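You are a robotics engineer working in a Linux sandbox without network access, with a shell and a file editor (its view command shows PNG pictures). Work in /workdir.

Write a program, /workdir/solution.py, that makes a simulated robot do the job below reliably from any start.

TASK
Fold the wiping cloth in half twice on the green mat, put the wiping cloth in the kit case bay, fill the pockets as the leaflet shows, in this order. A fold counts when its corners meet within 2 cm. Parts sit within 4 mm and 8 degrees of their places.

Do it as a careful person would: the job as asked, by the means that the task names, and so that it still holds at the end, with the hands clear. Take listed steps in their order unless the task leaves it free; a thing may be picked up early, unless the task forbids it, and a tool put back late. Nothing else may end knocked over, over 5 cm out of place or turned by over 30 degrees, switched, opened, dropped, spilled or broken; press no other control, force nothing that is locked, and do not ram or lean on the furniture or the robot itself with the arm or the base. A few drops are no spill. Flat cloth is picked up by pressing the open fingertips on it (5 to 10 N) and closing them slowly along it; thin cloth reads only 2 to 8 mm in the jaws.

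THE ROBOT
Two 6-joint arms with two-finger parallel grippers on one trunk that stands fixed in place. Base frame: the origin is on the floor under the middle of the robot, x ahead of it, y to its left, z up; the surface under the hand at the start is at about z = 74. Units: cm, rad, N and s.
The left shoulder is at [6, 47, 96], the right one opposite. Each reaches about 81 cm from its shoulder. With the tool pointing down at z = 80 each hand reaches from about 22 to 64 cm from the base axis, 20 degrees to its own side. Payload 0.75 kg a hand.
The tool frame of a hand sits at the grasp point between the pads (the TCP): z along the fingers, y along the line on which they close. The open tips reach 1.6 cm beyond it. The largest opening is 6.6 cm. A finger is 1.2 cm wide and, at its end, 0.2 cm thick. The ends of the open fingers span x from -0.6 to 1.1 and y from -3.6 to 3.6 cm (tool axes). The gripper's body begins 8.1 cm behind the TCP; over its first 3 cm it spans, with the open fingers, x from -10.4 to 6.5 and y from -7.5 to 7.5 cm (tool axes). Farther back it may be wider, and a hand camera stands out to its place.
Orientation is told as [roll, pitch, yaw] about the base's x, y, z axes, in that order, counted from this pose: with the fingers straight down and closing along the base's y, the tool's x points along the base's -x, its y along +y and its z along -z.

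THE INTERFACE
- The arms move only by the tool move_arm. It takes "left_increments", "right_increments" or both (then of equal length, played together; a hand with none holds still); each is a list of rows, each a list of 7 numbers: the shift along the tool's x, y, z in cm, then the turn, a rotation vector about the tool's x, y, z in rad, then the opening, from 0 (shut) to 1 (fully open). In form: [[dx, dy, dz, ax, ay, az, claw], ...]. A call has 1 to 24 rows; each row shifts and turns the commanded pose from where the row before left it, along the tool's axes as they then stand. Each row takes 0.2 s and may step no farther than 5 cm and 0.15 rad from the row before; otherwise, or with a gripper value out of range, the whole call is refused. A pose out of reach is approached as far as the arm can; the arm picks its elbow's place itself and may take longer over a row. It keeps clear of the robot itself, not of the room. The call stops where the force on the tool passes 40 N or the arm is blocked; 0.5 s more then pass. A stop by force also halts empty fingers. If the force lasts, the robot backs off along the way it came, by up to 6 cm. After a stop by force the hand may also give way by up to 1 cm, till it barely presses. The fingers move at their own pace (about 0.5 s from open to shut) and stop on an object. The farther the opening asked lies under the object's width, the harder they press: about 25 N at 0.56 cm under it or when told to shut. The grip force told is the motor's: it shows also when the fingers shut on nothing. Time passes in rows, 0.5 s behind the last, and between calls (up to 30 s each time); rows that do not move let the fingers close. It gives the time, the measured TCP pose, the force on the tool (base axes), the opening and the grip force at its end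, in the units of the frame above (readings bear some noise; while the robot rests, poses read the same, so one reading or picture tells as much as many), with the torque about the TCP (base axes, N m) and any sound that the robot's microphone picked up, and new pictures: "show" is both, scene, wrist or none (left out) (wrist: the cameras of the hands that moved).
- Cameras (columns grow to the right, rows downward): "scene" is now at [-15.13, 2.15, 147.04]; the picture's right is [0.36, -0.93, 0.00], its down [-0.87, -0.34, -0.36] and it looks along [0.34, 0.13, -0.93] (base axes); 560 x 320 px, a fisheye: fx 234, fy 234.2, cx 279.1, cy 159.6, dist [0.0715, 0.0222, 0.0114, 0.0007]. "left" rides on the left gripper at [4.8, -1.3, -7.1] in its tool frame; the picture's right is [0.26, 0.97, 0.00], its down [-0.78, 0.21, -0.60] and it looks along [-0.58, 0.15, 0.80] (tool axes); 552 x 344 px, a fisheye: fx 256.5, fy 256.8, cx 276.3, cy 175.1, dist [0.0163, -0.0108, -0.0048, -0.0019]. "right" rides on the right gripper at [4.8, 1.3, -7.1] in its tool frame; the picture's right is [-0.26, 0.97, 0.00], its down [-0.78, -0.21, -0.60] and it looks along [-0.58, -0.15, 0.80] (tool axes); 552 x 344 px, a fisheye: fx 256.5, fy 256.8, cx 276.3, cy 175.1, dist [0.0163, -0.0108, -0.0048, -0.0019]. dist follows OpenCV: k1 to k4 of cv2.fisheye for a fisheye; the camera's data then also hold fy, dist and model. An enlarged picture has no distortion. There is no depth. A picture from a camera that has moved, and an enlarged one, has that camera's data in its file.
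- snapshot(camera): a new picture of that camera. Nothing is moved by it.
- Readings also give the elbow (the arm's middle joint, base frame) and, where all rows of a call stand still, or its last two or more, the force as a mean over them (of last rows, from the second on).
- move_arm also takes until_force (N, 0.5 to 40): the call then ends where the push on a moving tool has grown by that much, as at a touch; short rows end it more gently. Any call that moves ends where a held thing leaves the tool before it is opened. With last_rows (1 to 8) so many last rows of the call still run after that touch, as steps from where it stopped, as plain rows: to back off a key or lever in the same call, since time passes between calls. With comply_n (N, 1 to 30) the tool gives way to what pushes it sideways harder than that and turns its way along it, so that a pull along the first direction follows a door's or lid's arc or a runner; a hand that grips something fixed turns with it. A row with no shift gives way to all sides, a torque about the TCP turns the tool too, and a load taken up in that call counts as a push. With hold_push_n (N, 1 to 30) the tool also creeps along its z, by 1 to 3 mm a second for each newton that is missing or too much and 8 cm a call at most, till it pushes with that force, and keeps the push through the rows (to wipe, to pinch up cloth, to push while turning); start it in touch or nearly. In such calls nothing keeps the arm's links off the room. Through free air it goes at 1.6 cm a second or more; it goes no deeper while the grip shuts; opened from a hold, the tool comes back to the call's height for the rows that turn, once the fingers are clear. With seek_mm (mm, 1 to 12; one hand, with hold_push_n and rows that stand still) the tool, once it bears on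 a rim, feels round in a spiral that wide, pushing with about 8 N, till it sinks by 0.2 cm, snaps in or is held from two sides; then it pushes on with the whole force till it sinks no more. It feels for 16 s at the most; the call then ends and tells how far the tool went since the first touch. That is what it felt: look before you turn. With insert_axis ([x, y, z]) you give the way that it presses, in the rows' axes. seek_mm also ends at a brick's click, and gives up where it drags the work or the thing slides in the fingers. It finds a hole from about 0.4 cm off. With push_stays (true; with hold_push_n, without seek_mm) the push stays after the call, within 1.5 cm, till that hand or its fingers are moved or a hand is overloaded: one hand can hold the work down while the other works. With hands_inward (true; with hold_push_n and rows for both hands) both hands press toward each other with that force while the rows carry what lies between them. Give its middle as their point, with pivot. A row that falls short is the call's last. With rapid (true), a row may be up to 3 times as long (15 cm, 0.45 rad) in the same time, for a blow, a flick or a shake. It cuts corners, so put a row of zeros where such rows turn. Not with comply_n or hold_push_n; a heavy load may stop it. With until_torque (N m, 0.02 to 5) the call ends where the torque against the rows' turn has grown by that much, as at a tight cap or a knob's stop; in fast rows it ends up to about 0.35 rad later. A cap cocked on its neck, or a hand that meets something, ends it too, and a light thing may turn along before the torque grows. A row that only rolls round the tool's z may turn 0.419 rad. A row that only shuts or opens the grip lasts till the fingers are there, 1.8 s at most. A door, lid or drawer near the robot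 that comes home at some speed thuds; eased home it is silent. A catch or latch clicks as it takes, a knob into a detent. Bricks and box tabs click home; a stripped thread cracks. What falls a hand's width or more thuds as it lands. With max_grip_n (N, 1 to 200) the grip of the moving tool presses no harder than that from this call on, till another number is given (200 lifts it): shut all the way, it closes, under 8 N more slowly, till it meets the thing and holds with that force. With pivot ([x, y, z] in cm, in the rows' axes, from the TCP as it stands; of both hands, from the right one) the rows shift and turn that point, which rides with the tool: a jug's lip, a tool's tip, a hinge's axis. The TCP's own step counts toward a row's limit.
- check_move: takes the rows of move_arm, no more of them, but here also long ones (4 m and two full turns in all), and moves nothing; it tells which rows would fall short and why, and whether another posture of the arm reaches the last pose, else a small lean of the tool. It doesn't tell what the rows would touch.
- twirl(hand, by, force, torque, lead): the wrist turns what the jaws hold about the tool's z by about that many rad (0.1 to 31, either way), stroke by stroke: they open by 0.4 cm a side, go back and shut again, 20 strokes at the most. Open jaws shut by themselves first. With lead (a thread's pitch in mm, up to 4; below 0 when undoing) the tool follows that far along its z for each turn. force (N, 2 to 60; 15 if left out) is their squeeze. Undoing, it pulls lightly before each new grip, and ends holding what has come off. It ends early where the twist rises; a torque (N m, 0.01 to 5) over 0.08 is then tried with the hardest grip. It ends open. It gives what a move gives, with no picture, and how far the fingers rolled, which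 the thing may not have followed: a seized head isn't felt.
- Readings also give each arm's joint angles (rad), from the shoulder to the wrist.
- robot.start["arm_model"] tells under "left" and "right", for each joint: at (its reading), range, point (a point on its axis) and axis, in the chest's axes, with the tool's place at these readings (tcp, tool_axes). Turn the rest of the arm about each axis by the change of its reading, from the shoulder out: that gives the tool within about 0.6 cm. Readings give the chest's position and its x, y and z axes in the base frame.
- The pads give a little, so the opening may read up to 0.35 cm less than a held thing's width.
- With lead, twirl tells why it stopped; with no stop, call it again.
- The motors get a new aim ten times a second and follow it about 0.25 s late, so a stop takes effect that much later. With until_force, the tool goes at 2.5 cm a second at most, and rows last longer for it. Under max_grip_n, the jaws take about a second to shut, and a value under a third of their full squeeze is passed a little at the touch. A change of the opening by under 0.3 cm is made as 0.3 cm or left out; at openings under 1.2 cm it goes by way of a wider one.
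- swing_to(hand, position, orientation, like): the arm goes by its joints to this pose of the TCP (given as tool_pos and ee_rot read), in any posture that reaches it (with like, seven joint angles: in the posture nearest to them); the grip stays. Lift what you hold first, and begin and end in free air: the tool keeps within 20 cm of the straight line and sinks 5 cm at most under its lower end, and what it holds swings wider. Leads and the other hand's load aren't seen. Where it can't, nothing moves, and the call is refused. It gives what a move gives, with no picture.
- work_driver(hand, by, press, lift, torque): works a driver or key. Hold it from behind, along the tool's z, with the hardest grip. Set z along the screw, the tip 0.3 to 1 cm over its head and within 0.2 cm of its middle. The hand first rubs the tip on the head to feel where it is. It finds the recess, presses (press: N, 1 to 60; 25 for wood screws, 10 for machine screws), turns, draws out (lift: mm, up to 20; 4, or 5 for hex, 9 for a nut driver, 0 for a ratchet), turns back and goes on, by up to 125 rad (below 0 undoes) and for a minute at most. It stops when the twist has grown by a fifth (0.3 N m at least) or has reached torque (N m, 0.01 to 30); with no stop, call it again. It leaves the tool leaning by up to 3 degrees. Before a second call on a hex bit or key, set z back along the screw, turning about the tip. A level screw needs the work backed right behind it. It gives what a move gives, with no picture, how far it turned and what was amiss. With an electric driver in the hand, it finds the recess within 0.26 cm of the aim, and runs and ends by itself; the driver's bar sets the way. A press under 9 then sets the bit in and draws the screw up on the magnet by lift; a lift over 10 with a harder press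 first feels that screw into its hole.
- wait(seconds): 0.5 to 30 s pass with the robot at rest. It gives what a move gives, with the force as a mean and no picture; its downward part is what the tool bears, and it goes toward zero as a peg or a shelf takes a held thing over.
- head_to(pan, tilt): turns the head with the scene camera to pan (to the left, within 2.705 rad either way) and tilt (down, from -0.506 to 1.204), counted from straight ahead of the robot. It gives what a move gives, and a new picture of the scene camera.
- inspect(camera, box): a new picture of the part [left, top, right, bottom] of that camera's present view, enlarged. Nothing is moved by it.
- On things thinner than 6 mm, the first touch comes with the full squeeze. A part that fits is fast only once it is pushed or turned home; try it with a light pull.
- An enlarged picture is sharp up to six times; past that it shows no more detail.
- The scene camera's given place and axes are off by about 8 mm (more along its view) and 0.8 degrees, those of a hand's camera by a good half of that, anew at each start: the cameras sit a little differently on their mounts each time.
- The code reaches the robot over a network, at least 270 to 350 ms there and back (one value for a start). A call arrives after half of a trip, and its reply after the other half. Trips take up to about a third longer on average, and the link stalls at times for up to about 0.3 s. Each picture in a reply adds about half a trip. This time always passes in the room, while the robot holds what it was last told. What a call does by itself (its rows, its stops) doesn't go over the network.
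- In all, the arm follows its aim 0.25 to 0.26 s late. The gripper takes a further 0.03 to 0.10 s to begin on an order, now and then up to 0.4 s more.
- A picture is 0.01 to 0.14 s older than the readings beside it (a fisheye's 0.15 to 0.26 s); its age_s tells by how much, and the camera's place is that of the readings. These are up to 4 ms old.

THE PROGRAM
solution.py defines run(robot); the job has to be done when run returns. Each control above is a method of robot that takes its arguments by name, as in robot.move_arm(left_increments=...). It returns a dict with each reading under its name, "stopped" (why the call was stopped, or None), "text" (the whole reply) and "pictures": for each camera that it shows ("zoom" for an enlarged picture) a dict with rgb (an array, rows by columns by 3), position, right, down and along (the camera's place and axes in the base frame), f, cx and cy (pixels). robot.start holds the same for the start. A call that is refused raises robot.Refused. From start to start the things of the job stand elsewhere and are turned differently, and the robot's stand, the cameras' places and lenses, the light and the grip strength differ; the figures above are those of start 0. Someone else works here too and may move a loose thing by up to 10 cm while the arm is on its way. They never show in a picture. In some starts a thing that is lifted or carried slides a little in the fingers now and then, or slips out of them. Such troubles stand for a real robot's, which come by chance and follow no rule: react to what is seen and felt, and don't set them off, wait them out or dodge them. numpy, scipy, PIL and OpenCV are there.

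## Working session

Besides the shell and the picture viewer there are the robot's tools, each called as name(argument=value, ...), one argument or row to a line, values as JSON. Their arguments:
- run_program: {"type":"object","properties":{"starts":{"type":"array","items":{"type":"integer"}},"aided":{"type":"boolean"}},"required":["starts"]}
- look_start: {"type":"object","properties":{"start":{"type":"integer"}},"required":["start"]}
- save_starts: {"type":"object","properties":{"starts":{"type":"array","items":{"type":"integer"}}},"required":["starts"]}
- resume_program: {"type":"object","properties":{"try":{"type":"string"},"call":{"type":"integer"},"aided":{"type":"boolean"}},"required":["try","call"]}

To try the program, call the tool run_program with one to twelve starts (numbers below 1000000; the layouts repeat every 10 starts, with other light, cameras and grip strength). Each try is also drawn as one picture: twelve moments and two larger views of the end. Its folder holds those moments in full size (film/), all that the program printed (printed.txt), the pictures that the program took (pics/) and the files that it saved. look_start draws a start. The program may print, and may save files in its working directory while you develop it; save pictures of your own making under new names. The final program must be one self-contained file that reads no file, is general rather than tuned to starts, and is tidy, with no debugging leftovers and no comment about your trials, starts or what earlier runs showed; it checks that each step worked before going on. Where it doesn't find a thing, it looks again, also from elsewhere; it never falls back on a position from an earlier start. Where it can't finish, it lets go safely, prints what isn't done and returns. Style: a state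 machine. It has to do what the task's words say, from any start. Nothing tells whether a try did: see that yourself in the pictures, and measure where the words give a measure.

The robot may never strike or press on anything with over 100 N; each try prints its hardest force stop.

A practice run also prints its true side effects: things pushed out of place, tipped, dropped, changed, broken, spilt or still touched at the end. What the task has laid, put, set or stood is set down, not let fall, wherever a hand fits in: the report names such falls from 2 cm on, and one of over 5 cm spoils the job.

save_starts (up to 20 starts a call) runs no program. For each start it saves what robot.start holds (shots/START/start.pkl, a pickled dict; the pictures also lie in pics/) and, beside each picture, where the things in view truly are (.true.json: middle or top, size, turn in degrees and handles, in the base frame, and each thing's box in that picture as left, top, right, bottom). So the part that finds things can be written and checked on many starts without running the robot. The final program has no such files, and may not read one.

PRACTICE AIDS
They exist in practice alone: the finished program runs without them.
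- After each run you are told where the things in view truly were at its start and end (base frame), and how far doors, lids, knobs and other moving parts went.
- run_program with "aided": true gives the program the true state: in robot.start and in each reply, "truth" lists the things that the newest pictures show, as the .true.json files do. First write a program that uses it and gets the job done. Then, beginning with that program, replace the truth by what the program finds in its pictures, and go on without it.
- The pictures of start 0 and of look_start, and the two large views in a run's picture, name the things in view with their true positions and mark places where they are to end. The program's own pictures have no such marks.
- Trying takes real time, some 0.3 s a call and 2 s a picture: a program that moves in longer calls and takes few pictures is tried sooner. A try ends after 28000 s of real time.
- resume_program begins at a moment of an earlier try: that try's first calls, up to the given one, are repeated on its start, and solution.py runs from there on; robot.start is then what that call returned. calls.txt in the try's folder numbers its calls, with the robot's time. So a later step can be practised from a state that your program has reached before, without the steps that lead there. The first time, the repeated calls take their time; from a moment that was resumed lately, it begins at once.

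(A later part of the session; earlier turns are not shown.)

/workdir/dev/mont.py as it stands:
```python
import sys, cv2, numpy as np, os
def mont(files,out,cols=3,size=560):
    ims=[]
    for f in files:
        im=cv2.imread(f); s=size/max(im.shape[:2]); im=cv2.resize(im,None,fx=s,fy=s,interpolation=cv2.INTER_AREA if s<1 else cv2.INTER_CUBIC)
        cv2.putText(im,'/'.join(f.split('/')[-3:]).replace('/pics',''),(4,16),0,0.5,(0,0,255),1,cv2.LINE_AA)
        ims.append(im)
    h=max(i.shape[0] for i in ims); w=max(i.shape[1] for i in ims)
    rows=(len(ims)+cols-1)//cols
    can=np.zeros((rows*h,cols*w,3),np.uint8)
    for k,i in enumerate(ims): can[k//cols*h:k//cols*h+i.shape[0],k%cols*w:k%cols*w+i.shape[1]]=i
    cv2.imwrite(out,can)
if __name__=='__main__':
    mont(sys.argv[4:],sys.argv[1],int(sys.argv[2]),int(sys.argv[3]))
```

```bash
cd /workdir; grep -h "## fold" runs/006_start{1,13,26,38,44,52}/log.txt;  grep -E "^(5|6|7|8|9|10|11|12|13|14|15|16|17|18) t" runs/006_start{1,38}/log.txt -h | cut -c1-150; F=""; for s in 1 13 26 38 44 52; do F="$F $(ls runs/006_start$s/pics/*zoom.png | tail -6)"; done; python3 dev/mont.py view/a.png 6 320 $F
```

```text
## fold1 [[41.2, 21.9, 75.6], [34.6, -5.8, 74.1], [60.9, 4.7, 74.1], [39.0, 17.1, 74.3]] 0.56 77.9 [ 5.4 23.3 25.2 26.2 28.3 28.5]
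## fold2 [[29.1, 7.4, 74.1], [35.5, 2.7, 74.1], [50.4, 1.7, 74.1], [35.6, 2.7, 74.6]] 0.32 77.6 [ 0.5  7.9  8.  14.8 14.9 22. ]
## fold1 [[39.2, 18.6, 74.5], [24.3, 7.7, 74.1], [51.9, -1.3, 74.1], [43.5, 15.7, 75.3]] 0.43 80.2 [ 5.2 18.5 19.  20.8 23.6 29. ]
## fold2 [[36.9, 22.6, 74.1], [21.7, 12.5, 74.1], [50.2, 3.5, 74.1], [41.3, 20.8, 75.1]] 0.44 79.5 [ 4.9 18.2 19.5 21.3 23.3 29.9]
## fold1 [[27.4, 6.7, 74.1], [41.6, -12.8, 74.1], [38.0, -17.0, 74.2], [57.1, 3.0, 74.1]] 0.52 78.9 [ 5.5 22.1 24.1 26.  27.7 29.9]
## fold2 [[24.1, 1.8, 74.1], [41.0, -15.4, 74.1], [38.9, -19.8, 74.1], [51.0, 1.7, 74.1]] 0.47 78.4 [ 4.9 19.8 24.1 24.7 26.2 26.9]
## fold1 [[45.3, 16.5, 74.1], [44.1, -15.6, 74.1], [47.8, -12.9, 74.1], [42.6, 19.0, 74.1]] 0.55 75.9 [ 3.7  4.6 29.5 32.1 32.3 34.6]
## fold2 [[47.0, 14.6, 74.1], [49.2, -9.1, 74.1], [50.3, 18.8, 74.1], [42.4, 13.9, 75.5]] 0.35 80.0 [ 4.9  5.3  9.4 23.8 24.  27.9]
## fold1 [[33.3, 11.9, 74.1], [38.0, -16.2, 74.1], [33.8, -14.9, 74.1], [58.4, 0.1, 74.1]] 0.51 78.9 [ 4.4 26.1 26.8 27.7 28.5 28.8]
## fold2 [[33.3, 11.9, 74.1], [38.0, -16.2, 74.1], [33.8, -14.9, 74.1], [58.4, 0.1, 74.1]] 0.51 78.9 [ 4.4 26.1 26.8 27.7 28.5 28.8]
## fold1 [[42.6, 16.1, 74.1], [40.4, -16.3, 74.1], [43.9, -15.5, 74.1], [43.4, 16.7, 74.1]] 0.56 75.7 [ 1.   3.6 31.6 32.2 32.5 33.1]
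## fold2 [[45.8, 13.6, 74.1], [34.9, -16.8, 74.1], [38.1, -17.6, 74.1], [47.0, 13.3, 74.1]] 0.56 75.6 [ 1.2  3.3 32.1 32.2 32.3 32.4]
5 t 11.2 left at [47.   14.03 75.79] err [ 0.38 -0.3  -2.21] rot [-0.9 -0.8  0.2] F [1.5, -1.5, 4.6] gap 6.59 0.0 stop None wall 4.7 
5 t 11.2 right at [ 49.29 -13.66  75.82] err [ 0.5   0.2  -2.18] rot [ 0.6 -0.5 -0.3] F [-1.5, -1.4, 5.9] gap 6.59 0.1 stop None wall 4.7 
6 t 19.1 left at [47.02 13.99 75.77] err [ 0.4  -0.34 -2.23] rot [-0.9 -0.8  0.1] F [-4.2, 3.7, 8.7] gap 0.33 14.3 stop None wall 40.5 
6 t 19.1 right at [ 49.27 -13.41  75.79] err [ 0.48  0.45 -2.21] rot [ 0.9 -0.9 -0.1] F [-1.7, -0.8, 9.2] gap 0.0 8.5 stop None wall 40.5 
7 t 22.6 left at [46.63 14.23 91.12] err [-0.3   0.12 -1.88] rot [1.3 1.9 0. ] F [-1.2, -0.5, -3.4] gap 0.33 14.4 stop None wall 16.3 
7 t 22.6 right at [ 49.   -13.68  91.01] err [-0.17  0.03 -1.99] rot [-1.2  1.9 -0.3] F [-0.2, -0.1, -3.2] gap 0.0 8.2 stop None wall 16.3 
8 t 24.6 left at [44.33 16.05 91.86] err [-0.    0.02 -1.14] rot [ 0.8  1.3 -0. ] F [7.3, -4.6, 0.5] gap 0.33 13.7 stop None wall 8.3 
8 t 24.6 right at [ 46.74 -11.83  91.56] err [ 0.16 -0.05 -1.44] rot [-1.1  1.5 -0.3] F [8.3, 6.6, 0.9] gap 0.0 7.7 stop None wall 8.3 
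10 t 29.4 left at [29.8  14.38 76.94] err [ 0.32 -0.45  0.72] rot [-1.3 -0.7  0.3] F [-0.5, 0.3, 0.6] gap 0.33 13.5 stop None wall 17.5 
10 t 29.4 right at [ 32.23 -12.45  77.1 ] err [0.51 0.53 0.88] rot [ 1.  -0.4 -0.3] F [0.7, 1.2, 1.6] gap 0.0 8.6 stop None wall 17.5 
12 t 31.7 left at [29.69 14.56 76.89] err [  6.19   0.21 -11.33] rot [-0.7 -0.7  0.4] F [0.6, -1.3, -1.3] gap 1.33 0.0 stop None wall 9.1 
12 t 31.7 right at [ 31.13 -12.95  76.67] err [  5.39   0.51 -11.55] rot [-0.1 -0.2 -0. ] F [1.8, 3.0, -1.5] gap 1.29 0.0 stop None wall 9.1 
13 t 35.1 left at [37.17 32.49 85.76] err [  5.17   0.49 -12.24] rot [ 0.   1.2 -0.4] F [-1.3, -0.7, -3.2] gap 6.59 0.1 stop None wall 9.4 
13 t 35.1 right at [ 36.5  -31.54  85.79] err [  4.5    0.46 -12.21] rot [-0.5  1.2  0.8] F [-0.8, -0.6, -3.4] gap 6.59 0.0 stop None wall 9.4 
15 t 38.7 right at [41.56  4.61 76.28] err [ 5.11 -2.01 -1.72] rot [ 0.2 -0.2 -1.7] F [-6.4, -10.5, 3.7] gap 6.59 0.0 stop None wall 5.6 
16 t 41.6 right at [37.31  6.65 76.28] err [ 5.97 -1.99 -1.72] rot [ 0.3 -1.  -1.2] F [8.3, 7.9, 10.7] gap 6.59 0.0 stop None wall 10.5 
17 t 50.0 right at [36.84  7.14 75.98] err [ 5.5  -1.5  -2.02] rot [ 1.  -0.9 -1.4] F [-0.7, -3.7, 8.4] gap 0.81 3.4 stop None wall 26.3 
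18 t 53.5 right at [40.98  4.66 89.99] err [ 4.53 -1.96 -3.01] rot [-2.6  1.4 -1.3] F [-0.5, -0.1, -2.5] gap 0.22 19.0 stop None wall 12.7 
5 t 11.4 left at [47.   14.1  75.73] err [ 0.49 -0.11 -2.27] rot [-0.5 -0.3  0.2] F [0.1, -0.6, 2.1] gap 6.6 0.0 stop None wall 5.0 
5 t 11.4 right at [ 49.23 -13.57  75.79] err [ 0.35  0.29 -2.21] rot [ 0.8 -0.3 -0.3] F [2.8, 1.0, 3.4] gap 6.6 0.0 stop None wall 5.0 
6 t 19.7 left at [47.3  13.93 75.63] err [ 0.79 -0.28 -2.37] rot [-0.9 -1.2 -0.1] F [-0.8, 1.7, 8.4] gap 0.81 3.5 stop None wall 46.1 
6 t 19.7 right at [ 49.17 -13.39  75.7 ] err [ 0.29  0.47 -2.3 ] rot [ 0.9 -0.6 -0. ] F [-2.5, -1.9, 9.7] gap 0.22 14.3 stop None wall 46.1 
7 t 23.2 left at [46.55 14.18 90.8 ] err [-0.38  0.07 -2.2 ] rot [ 1.3  2.  -0.3] F [-1.3, 0.9, -3.3] gap 0.19 22.0 stop None wall 18.4 
7 t 23.2 right at [ 48.84 -13.66  90.92] err [-0.33  0.05 -2.08] rot [-1.2  2.1  0.1] F [-0.7, 0.4, -3.6] gap 0.22 14.1 stop None wall 18.4 
8 t 25.2 left at [44.27 16.02 91.57] err [-0.06 -0.01 -1.43] rot [ 1.   1.5 -0.2] F [7.0, -5.9, 1.0] gap 0.19 22.6 stop None wall 8.9 
8 t 25.2 right at [ 46.52 -11.82  91.44] err [-0.06 -0.04 -1.56] rot [-1.1  1.7 -0. ] F [7.1, 5.3, -0.2] gap 0.22 13.7 stop None wall 8.9 
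10 t 30.0 left at [30.57 14.56 77.11] err [ 0.66 -0.31  0.68] rot [-0.6 -0.7  0.1] F [0.3, -1.1, 2.3] gap 0.19 22.2 stop None wall 22.2 
10 t 30.0 right at [ 32.4  -12.86  76.55] err [0.25 0.09 0.12] rot [ 0.3  0.  -0.4] F [2.4, 3.6, 0.1] gap 0.22 14.1 stop None wall 22.2 
12 t 32.4 left at [27.47 14.73 76.27] err [  3.54   0.34 -12.16] rot [0.8 0.1 0.1] F [2.5, -4.1, -3.4] gap 1.3 0.1 stop None wall 10.5 
12 t 32.4 right at [ 28.31 -13.41  76.55] err [  2.14   0.02 -11.88] rot [-0.6  0.1 -0.3] F [1.4, 4.8, -2.8] gap 1.33 0.1 stop None wall 10.5 
13 t 35.8 left at [34.86 32.33 85.74] err [  2.86   0.33 -12.26] rot [ 0.2  1.2 -0.3] F [-0.6, -0.7, -3.7] gap 6.6 0.1 stop None wall 8.7 
13 t 35.8 right at [ 33.9  -31.58  86.24] err [  1.9    0.42 -11.76] rot [0.3 0.5 0.4] F [3.1, 1.6, -3.2] gap 6.6 0.0 stop None wall 8.7 
15 t 39.6 right at [ 29.87 -19.92  85.07] err [  1.87   0.08 -10.93] rot [ 0.5 -0.2 -0.4] F [-3.1, -3.9, 0.5] gap 6.6 0.0 stop None wall 3.4 
16 t 42.3 left at [45.81  4.91 76.05] err [ 2.46  3.26 -1.95] rot [ 0.1 -1.5 -0.4] F [-7.9, 9.0, 1.4] gap 6.6 0.1 stop None wall 3.2 
16 t 42.3 right at [32.31 -4.35 77.68] err [ 1.13 -5.24 -0.32] rot [  2.4   2.  -23.6] F [-3.1, -5.6, 1.1] gap 6.6 0.0 stop None wall 3.2 
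17 t 43.8 left at [45.16  4.09 75.6 ] err [ 4.26  5.7  -2.4 ] rot [-0.1 -1.7 -0.3] F [-2.5, 1.7, 2.1] gap 6.6 0.2 stop None wall 4.3 
17 t 43.8 right at [32.84 -2.74 76.81] err [ 2.8  -8.87 -1.19] rot [  2.2   1.8 -23.2] F [-3.9, -6.5, 1.0] gap 6.6 0.0 stop None wall 4.3 
18 t 48.2 left at [45.12  3.95 75.48] err [ 4.22  5.56 -2.52] rot [-0.7 -2.   0. ] F [5.4, -3.6, 12.4] gap 0.25 24.6 stop None wall 15.0 
18 t 48.2 right at [33.13 -2.21 75.63] err [ 3.09 -8.34 -2.37] rot [  2.8   1.6 -22.8] F [-4.8, -5.6, 8.8] gap 0.0 23.9 stop None wall 15.0 
```

View /workdir/view/a.png

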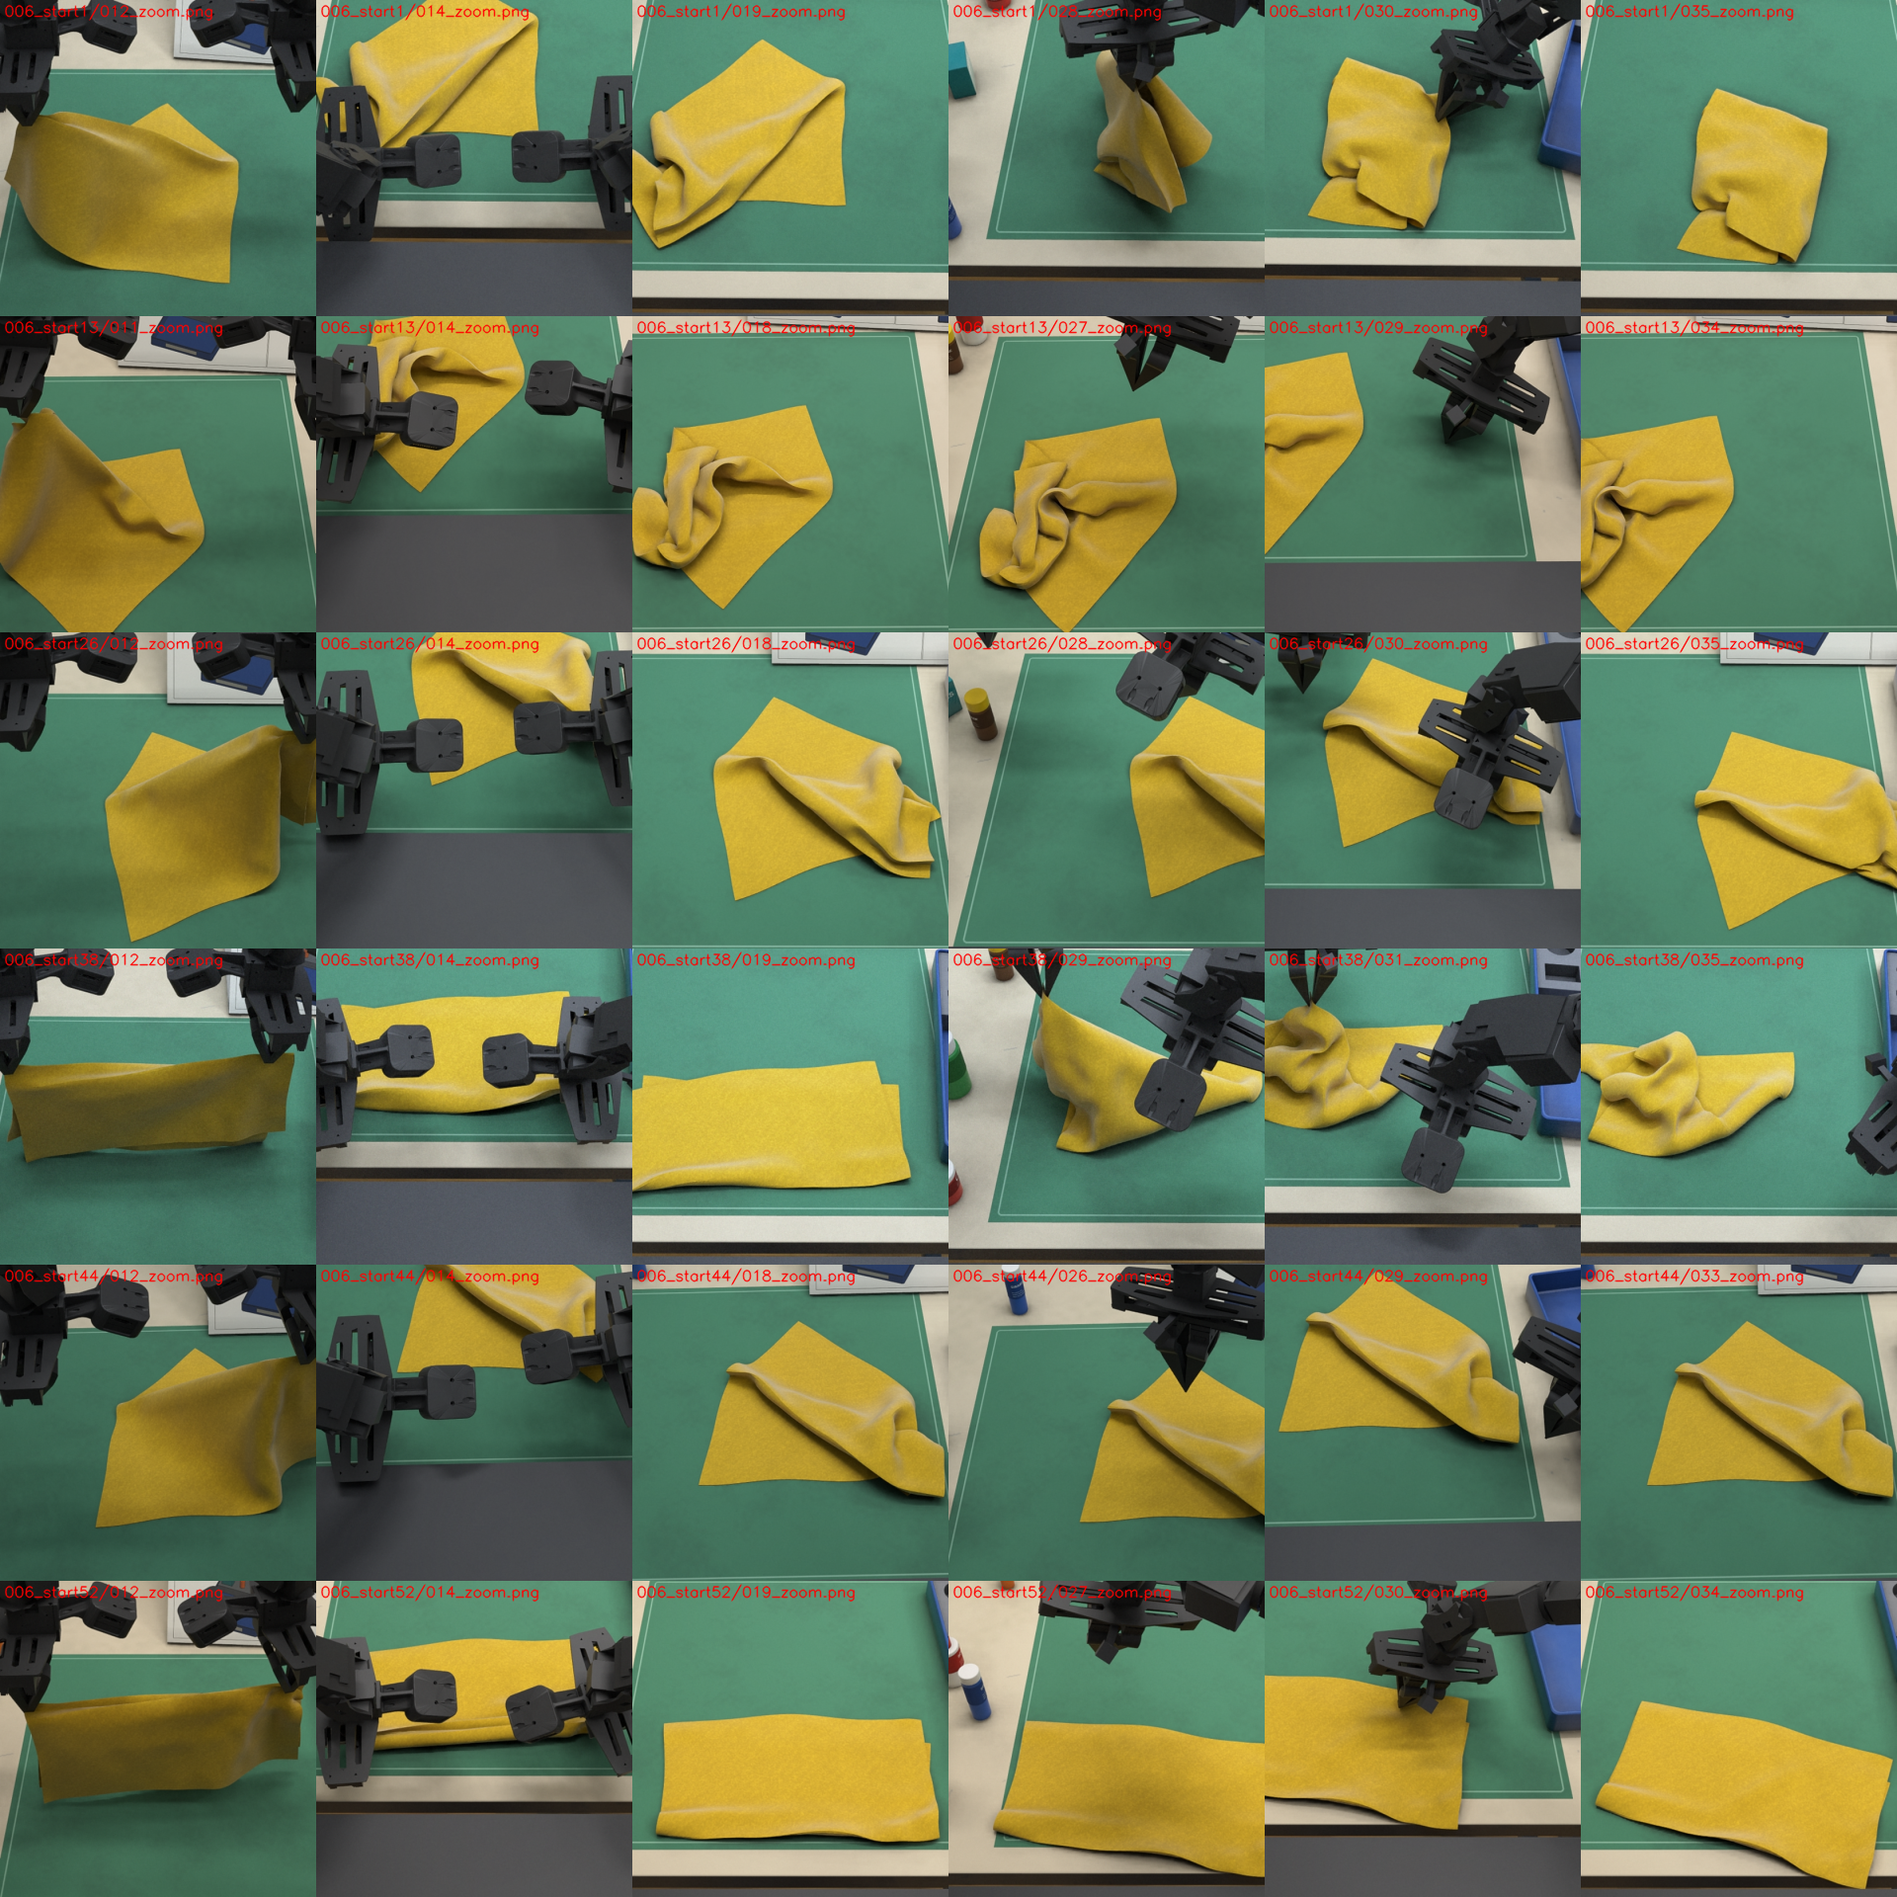

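```bash
cd /workdir; ls; ls dev runs | head -100; cat dev/xlib.py; cat dev/e3.py
```

```text
dev
pics
runs
shots
solution.py
start0
view
dev:
a1.py
a2.py
a3.py
a4.py
cal.pkl
e1.py
e2.py
e3.py
kin.py
mont.py
overview.py
vis0.py
xlib.py

runs:
002_start1
003_start0
003_start1
003_start5
004_start0
004_start1
004_start5
005_start1
005_start11
005_start21
005_start31
005_start41
005_start51
006_start1
006_start13
006_start26
006_start38
006_start44
006_start52
import numpy as np, pickle, time, os
from scipy.spatial.transform import Rotation as Rot
R0=np.diag([-1.,1,-1])
SH={'left':np.array([6,47,96.]),'right':np.array([6,-47,96.])}
def Rof(rpy): return Rot.from_euler('xyz',rpy).as_matrix()@R0
def rpy_of(R): return Rot.from_matrix(R@R0).as_euler('xyz')
def Rz(a): return Rot.from_rotvec([0,0,a]).as_matrix()
def Ry(a): return Rot.from_rotvec([0,a,0]).as_matrix()
def lean(az,tilt,roll=0): return Rz(az)@Ry(-tilt)@Rz(roll)@R0
def azim(h,p): return np.arctan2(p[1]-SH[h][1],p[0]-SH[h][0])
def proj(cam,p):
    d=np.array(p)-cam['position']; x,y,z=d@cam['right'],d@cam['down'],d@cam['along']
    rr=np.hypot(x,y); th=np.arctan2(rr,z); k=cam['dist']; td=th*(1+k[0]*th**2+k[1]*th**4+k[2]*th**6+k[3]*th**8)
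    return cam['cx']+cam['f']*td*x/rr, cam['cy']+cam['fy']*td*y/rr
class X:
    def __init__(s,robot):
        s.robot=robot; s.r=robot.start; s.log=[]; s.n=0; s.t0=time.time(); s.out=open('log.txt','w',buffering=1); s.no=int(os.getcwd().split('start')[-1].split('_')[0])
        s.cmd={h:s.pose(h) for h in SH}; s.claw={h:s.r[h+'_finger_gap']/6.6 if s.r[h+'_finger_gap']>1 else 0 for h in SH}
        s.claw={h:min(1,v) for h,v in s.claw.items()}
        s.truth={}; s.upd(s.r); s.scene=robot.start.get('pictures',{}).get('scene')
    def say(s,*a): print(*a,file=s.out)
    def upd(s,r):
        for t in r.get('truth') or []: s.truth[t['name']]=t
    def pose(s,h): return np.array(s.r[h+'_tool_pos'],float),Rof(s.r[h+'_ee_rot'])
    def call(s,name,**kw):
        t=time.time(); r=getattr(s.robot,name)(**kw); s.n+=1
        if 'left_tool_pos' in r: s.r=r
        s.upd(r)
        if 'scene' in (r.get('pictures') or {}): s.scene=r['pictures']['scene']
        s.log.append(dict(n=s.n,name=name,kw=kw,wall=time.time()-t,cmd=dict(s.cmd),r={k:v for k,v in r.items() if k!='pictures'},pics={c:{a:b for a,b in p.items() if a!='rgb'} for c,p in (r.get('pictures') or {}).items()}))
        return r
    def save(s): pickle.dump(s.log,open('log.pkl','wb'))
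    def rows(s,h,way,step=4.0,turn=0.14):
        p,R=s.cmd[h]; c=s.claw[h]; out=[]
        for w in way:
            q,Q=np.array(w[0],float),(w[1] if w[1] is not None else R); c2=w[2] if len(w)>2 and w[2] is not None else c
            rv=Rot.from_matrix(R.T@Q).as_rotvec()
            n=max(1,int(np.ceil(np.linalg.norm(q-p)/step)),int(np.ceil(np.linalg.norm(rv)/turn)),w[3] if len(w)>3 else 1)
            d=(q-p)/n
            for i in range(n):
                out.append([*map(float,R.T@d),*map(float,rv/n),float(c+(c2-c)*(i+1)/n)]); R=R@Rot.from_rotvec(rv/n).as_matrix()
            p=q;c=c2
        s.cmd[h]=(p,R); s.claw[h]=c
        return out
    def go(s,step=4.0,left=None,right=None,quiet=False,still=0,**kw):
        rows={h:s.rows(h,w,step) for h,w in (('left',left),('right',right)) if w is not None}
        n=max(map(len,rows.values()))+still
        for h in rows: rows[h]+= [[0,0,0,0,0,0,s.claw[h]]]*(n-len(rows[h]))
        for i in range(0,n,24):
            k=dict(kw)
            if i+24<n: k.pop('show',None)
            r=s.call('move_arm',**{h+'_increments':v[i:i+24] for h,v in rows.items()},**k)
            if r['stopped']: break
        if not quiet:
          for h in rows:
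            p,R=s.pose(h)
            s.say(s.n,'t',r['t'],h,'at',p,'err',np.round(p-s.cmd[h][0],2),'rot',np.round(np.degrees(Rot.from_matrix(R@s.cmd[h][1].T).as_rotvec()),1),'F',r[h+'_force'],'gap',r[h+'_finger_gap'],r[h+'_grip_force'],'stop',r['stopped'],'wall %.1f'%s.log[-1]['wall'], r['text'].split('\nt:')[0] if not r['text'].startswith('t:') else '')
        return r
    def swing(s,h,p,R):
        s.cmd[h]=(np.array(p,float),R)
        return s.call('swing_to',hand=h,position=list(map(float,p)),orientation=list(map(float,rpy_of(R))))
    def zoom(s,p,w,cam='scene',pic=None):
        u,v=proj(pic or s.scene,p)
        return s.call('inspect',camera=cam,box=[int(max(0,u-w)),int(max(0,v-w)),int(min(551,u+w)),int(min(319,v+w))])

def unit(v): v=np.array(v,float); return v/np.linalg.norm(v)
def need_tilt(h,p,reach=59.0):
    r=np.hypot(*(np.array(p)-SH[h])[:2])
    for t in np.arange(0,1.2,0.01):
        if np.hypot(r-20*np.sin(t),p[2]+20*np.cos(t)-96)<reach: break
    return t
def leaned(h,p,R,t=None):
    t=need_tilt(h,p) if t is None else t; az=azim(h,p)
    return Rz(az)@Ry(-t)@Rz(-az)@R
def run(robot):
    x=X(robot)
    try: main(x)
    finally: x.save()
def cloth(x,tag):
    x.zoom([42,0,74] if tag!='bay' else x.truth['kit case bay']['top'],47 if tag!='bay' else 36)
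    t=x.truth['wiping cloth']; C=np.array(t['own_corners']); D=np.linalg.norm(C[:,None]-C[None],axis=-1)
    x.say('##',tag,t['own_corners'],t['lies_open'],t['top_z'],np.sort(D[np.triu_indices(4,1)]).round(1)); return t
def pinch(x,G,RR,op=1.0,f=7):
    both=lambda f:{h:f(h) for h in G}
    x.go(**both(lambda h:[([*G[h][:2],86],RR[h],op),([*G[h][:2],78.0],None)]),still=3)
    x.go(**both(lambda h:[(x.cmd[h][0]+[*(G[h]-x.pose(h)[0])[:2],0],None,op,10)]),hold_push_n=f)
    x.go(**both(lambda h:[(x.cmd[h][0],None,0,7)]),hold_push_n=f,still=1)
    for h in G: x.cmd[h]=(np.r_[x.cmd[h][0][:2],x.pose(h)[0][2]-1.2],x.cmd[h][1])
def lay(x,G,RR,d,end,tilt,top=93,L=13):
    "d: direction of travel; end: tip place of the middle at the end"
    both=lambda f:{h:f(h) for h in G}
    mid=np.mean([G[h] for h in G],0); off={h:(G[h]-mid)*[1,1,0] for h in G}; ax=np.cross([0,0,1],d)
    start=np.array(end)-d*(L+1)
    x.go(**both(lambda h:[([*G[h][:2],top],leaned(h,[*G[h][:2],top],RR[h]))]),step=1.5)
    P=lambda h,p,z:np.r_[(p+off[h])[:2],z]
    x.go(**both(lambda h:[(P(h,start,top),leaned(h,P(h,start,top),RR[h]))]),step=1.5,still=3)
    x.zoom(np.r_[start[:2],84],47)
    def way(h):
        o=[]
        for t in np.linspace(0,1,15)[1:]:
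            Q=Rot.from_rotvec(ax*tilt*t).as_matrix()
            tip=P(h,start+d*(L+1)*t,74.9+(top-3-1.6-74.9)*(1-t)); R=Q@RR[h]
            R=leaned(h,tip+[0,0,2],R,max(0,need_tilt(h,tip+[0,0,2])-tilt*t*max(0,-d[:2]@unit((tip-SH[h])[:2]))))
            o.append((tip-R[:,2]*1.6,R))
        return o
    x.go(**both(way),step=2,still=1)
    x.zoom(np.r_[end[:2],76],47)
    x.go(**both(lambda h:[(x.cmd[h][0]+[0,0,.5],None,0.2),(x.cmd[h][0]+d*5+[0,0,.8],None,.2,5),(x.cmd[h][0]+d*6+[0,0,12],None)]),step=2)
    x.go(**both(lambda h:[([32,32*np.sign(SH[h][1]),98],R0,1)]))
def main(x):
    x.go(left=[([32,36,102],R0)],right=[([32,-36,102],R0)])
    x.call('head_to',pan=0,tilt=0.8)
    v=x.no//10
    C=np.array(cloth(x,'start')['corners'])
    near={'left':C[np.argmax(C[:,1]-C[:,0])],'right':C[np.argmax(-C[:,1]-C[:,0])]}
    far={'left':C[np.argmax(C[:,1]+C[:,0])],'right':C[np.argmax(-C[:,1]+C[:,0])]}
    M={h:(near[h]+far[h])/2 for h in near}; u=unit(M['left']-M['right']); a=np.arctan2(u[1],u[0])-np.pi/2
    G={'left':M['left']-u*2.2,'right':M['right']+u*2.2}
    RR={'left':Rz(a-np.pi/2)@R0,'right':Rz(a+np.pi/2)@R0}
    pinch(x,G,{h:leaned(h,G[h]+[0,0,2],RR[h]) for h in G})
    mx=x.truth['green mat']['top'][0]
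    d=-np.array([np.cos(a),np.sin(a),0])
    lay(x,G,RR,d,[mx-22+5,1,0],[.6,.3][v%2])
    t=cloth(x,'fold1')
    C=np.array(t['own_corners']); l=C[np.argsort(C[:,1])]; a_,b_=l[:2].mean(0),l[2:].mean(0); u=unit((b_-a_)*[1,1,0]); n=np.cross(u,[0,0,1])
    a=np.arctan2(u[1],u[0])-np.pi/2; e=(a_+b_)/2
    if v%4<2:
        G={'right':e-n*8}; RR={'right':Rz(a)@R0}
    else:
        G={'right':e-n*13.8,'left':e-n*1.6}; RR={'right':Rz(a+np.pi)@Ry(.17)@R0,'left':Rz(a)@Ry(.17)@R0}
        x.go(right=[([28,-20,96],Rz(1.6)@R0)])
    pinch(x,G,{h:leaned(h,G[h]+[0,0,2],RR[h]) for h in G})
    lay(x,G,RR,-u,[(e-n*8)[0],-6 if len(G)==1 else -4,0],[.6,.3][v%2] if len(G)==1 else .15)
    t=cloth(x,'fold2')
```

```bash
cd /workdir; cat dev/vis0.py; cat dev/kin.py; cat dev/mont.py
```

```text
import numpy as np, cv2, json
from scipy.spatial.transform import Rotation as Rot
from scipy import ndimage as ndi
from scipy.optimize import least_squares
class Cam:
    def __init__(s,d,rgb=None):
        s.pos=np.array(d['position'],float); R=np.array([d['right'],d['down'],d['along']],float).T
        u,_,v=np.linalg.svd(R); s.R=u@v
        s.f=np.array([d['f'],d.get('fy',d['f'])]); s.c=np.array([d['cx'],d['cy']]); s.k=d.get('dist'); s.rgb=rgb
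    def moved(s,x):
        import copy; c=copy.copy(s); c.pos=s.pos+x[:3]; c.R=Rot.from_rotvec(x[3:6]).as_matrix()@s.R; return c
    def proj(s,P):
        d=(np.asarray(P,float)-s.pos)@s.R
        if s.k is None: return s.c+s.f*d[...,:2]/np.maximum(d[...,2:],1e-3)
        r=np.hypot(d[...,0],d[...,1])+1e-12; t=np.arctan2(r,d[...,2]); t2=t*t; k=s.k
        return s.c+s.f*d[...,:2]*(t*(1+t2*(k[0]+t2*(k[1]+t2*(k[2]+t2*k[3]))))/r)[...,None]
    def ray(s,uv):
        m=(np.asarray(uv,float)-s.c)/s.f
        if s.k is None: d=np.concatenate([m,np.ones_like(m[...,:1])],-1)
        else:
            td=np.hypot(m[...,0],m[...,1])+1e-12; t=td.copy(); k=s.k
            for _ in range(12): t2=t*t; t=td/(1+t2*(k[0]+t2*(k[1]+t2*(k[2]+t2*k[3]))))
            d=np.concatenate([m*(np.sin(t)/td)[...,None],np.cos(t)[...,None]],-1)
        return d/np.linalg.norm(d,axis=-1,keepdims=True)@s.R.T
    def hit(s,uv,z):
        d=s.ray(uv); return s.pos+d*((z-s.pos[2])/d[...,2:])
def load(f): return Cam(json.load(open(f.replace('.png','.json'))),cv2.imread(f)[:,:,::-1].copy())
def green(rgb):
    a=rgb.astype(np.float32); return (a[...,1]-a[...,0])/(a.sum(-1)+60)*3
def seg(a,b,n):
    t=(np.arange(n)[:,None]+.5)/n; a=np.array(a,float);b=np.array(b,float); return a+(b-a)*t, np.tile((b-a)/np.linalg.norm(b-a),(n,1))
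def matmodel(c):
    c=np.array(c,float); C=c+22*np.array([[-1,-1,0],[1,-1,0],[1,1,0],[-1,1,0]]); P,T=zip(*[seg(C[i],C[(i+1)%4],60) for i in range(4)]); P=np.vstack(P);T=np.vstack(T)
    return P,T,np.cross([0,0,1],T)
def measure(cam,F,bad,P,T,N,w,thr):
    uv=cam.proj(P); t=cam.proj(P+T*.05)-uv; t/=np.linalg.norm(t,axis=1,keepdims=True); n=t[:,::-1]*[1,-1]
    n*=np.sign(((cam.proj(P+N*.05)-uv)*n).sum(1))[:,None]
    s=np.arange(-w-2,w+2.1,.5); G=uv[:,None]+n[:,None]*s[None,:,None]
    pr=ndi.map_coordinates(F,[G[...,1],G[...,0]],order=1,cval=0); b=ndi.map_coordinates(bad,[G[...,1],G[...,0]],order=1,cval=1)
    g=ndi.gaussian_filter1d(pr,2,axis=1,order=1)*2
    g[ndi.maximum_filter1d(b,11,axis=1)>0]=0
    lo=ndi.minimum_filter1d(pr,17,axis=1)
    k=np.clip(g.argmax(1),1,len(s)-2); i=np.arange(len(P)); a,b0,c=g[i,k-1],g[i,k],g[i,k+1]
    ok=(b0>thr)&(a>0)&(c>0)&(((P-cam.pos)@cam.R[:,2])>0.3*np.linalg.norm(P-cam.pos,axis=1))
    off=s[k]+.25*(a-c)/np.minimum(a-2*b0+c,-1e-9)
    return uv+n*off[:,None],n,ok
def fitmat(cam,c,ws=(30,20,10,5,3,3)):
    P,T,N=matmodel(c); a=cam.rgb.astype(np.float32); F=green(cam.rgb)
    yel=((a[...,0]-a[...,2])/(a.sum(-1)+30)>0.25); blue=(a[...,2]-a[...,1])/(a.sum(-1)+30)>0.08
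    bad=((a.max(-1)<55)|yel|blue).astype(np.float32); x=np.zeros(6)
    for w in ws:
        m,n,ok=measure(cam.moved(x),F,bad,P,T,N,w,0.05)
        if ok.sum()<10: return None
        f=lambda x:np.r_[((cam.moved(x).proj(P[ok])-m[ok])*n[ok]).sum(1),x[:3]/1.5*.3,x[3:]/.08*.3]
        r=least_squares(f,x,loss='soft_l1' if w>10 else 'cauchy',f_scale=max(.4,w/10)); x=r.x
    res=f(x)[:-6]; J=r.jac; cov=np.linalg.inv(J.T@J)*.09
    return x,ok.reshape(4,-1).sum(1),np.median(np.abs(res)),np.sqrt(np.diag(cov))
import numpy as np
from scipy.spatial.transform import Rotation as Rot
def rx(a): c,s=np.cos(a),np.sin(a); return np.array([[1,0,0],[0,c,-s],[0,s,c]])
def ry(a): c,s=np.cos(a),np.sin(a); return np.array([[c,0,s],[0,1,0],[-s,0,c]])
def rz(a): c,s=np.cos(a),np.sin(a); return np.array([[c,-s,0],[s,c,0],[0,0,1]])
SH={'left':np.array([6,47,96.]),'right':np.array([6,-47,96.])}
SG={'left':-1,'right':1}
LU=np.hypot(30,6); AU=np.arctan2(6,30); LF=30.; LT=19.97
def fk(h,q):
    "q: 6 generic angles (yaw about +z, shoulder, elbow, roll, pitch, roll)"
    R1=rz(q[0])@ry(q[1]); e=SH[h]+R1@[6,0,30]; R2=R1@ry(q[2]); w=e+R2@[0,0,LF]
    R=R2@rz(q[3])@ry(q[4])@rz(q[5]); return w+R@[0,0,LT],R,e,w
def ik(h,p,R):
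    w=p-R[:,2]*LT-SH[h]; yaw=np.arctan2(w[1],w[0]); r=np.hypot(w[0],w[1]); d=np.hypot(r,w[2])
    c=(d*d-LU*LU-LF*LF)/(2*LU*LF); b=np.arccos(np.clip(c,-1,1))
    a=np.arctan2(r,w[2])-np.arctan2(LF*np.sin(b),LU+LF*np.cos(b))
    q1=a-AU; q2=b+AU
    M=(rz(yaw)@ry(q1+q2)).T@R
    q4=np.arccos(np.clip(M[2,2],-1,1)); q3=np.arctan2(M[1,2],M[0,2]); q5=np.arctan2(M[2,1],-M[2,0])
    return np.array([yaw,q1,q2,q3,q4,q5])
def gen(h,j):
    s=SG[h]; return np.array([s*j[0],j[1],j[3],s*j[4],j[5],s*j[6]])
import sys, cv2, numpy as np, os
def mont(files,out,cols=3,size=560):
    ims=[]
    for f in files:
        im=cv2.imread(f); s=size/max(im.shape[:2]); im=cv2.resize(im,None,fx=s,fy=s,interpolation=cv2.INTER_AREA if s<1 else cv2.INTER_CUBIC)
        cv2.putText(im,'/'.join(f.split('/')[-3:]).replace('/pics',''),(4,16),0,0.5,(0,0,255),1,cv2.LINE_AA)
        ims.append(im)
    h=max(i.shape[0] for i in ims); w=max(i.shape[1] for i in ims)
    rows=(len(ims)+cols-1)//cols
    can=np.zeros((rows*h,cols*w,3),np.uint8)
    for k,i in enumerate(ims): can[k//cols*h:k//cols*h+i.shape[0],k%cols*w:k%cols*w+i.shape[1]]=i
    cv2.imwrite(out,can)
if __name__=='__main__':
    mont(sys.argv[4:],sys.argv[1],int(sys.argv[2]),int(sys.argv[3]))
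```

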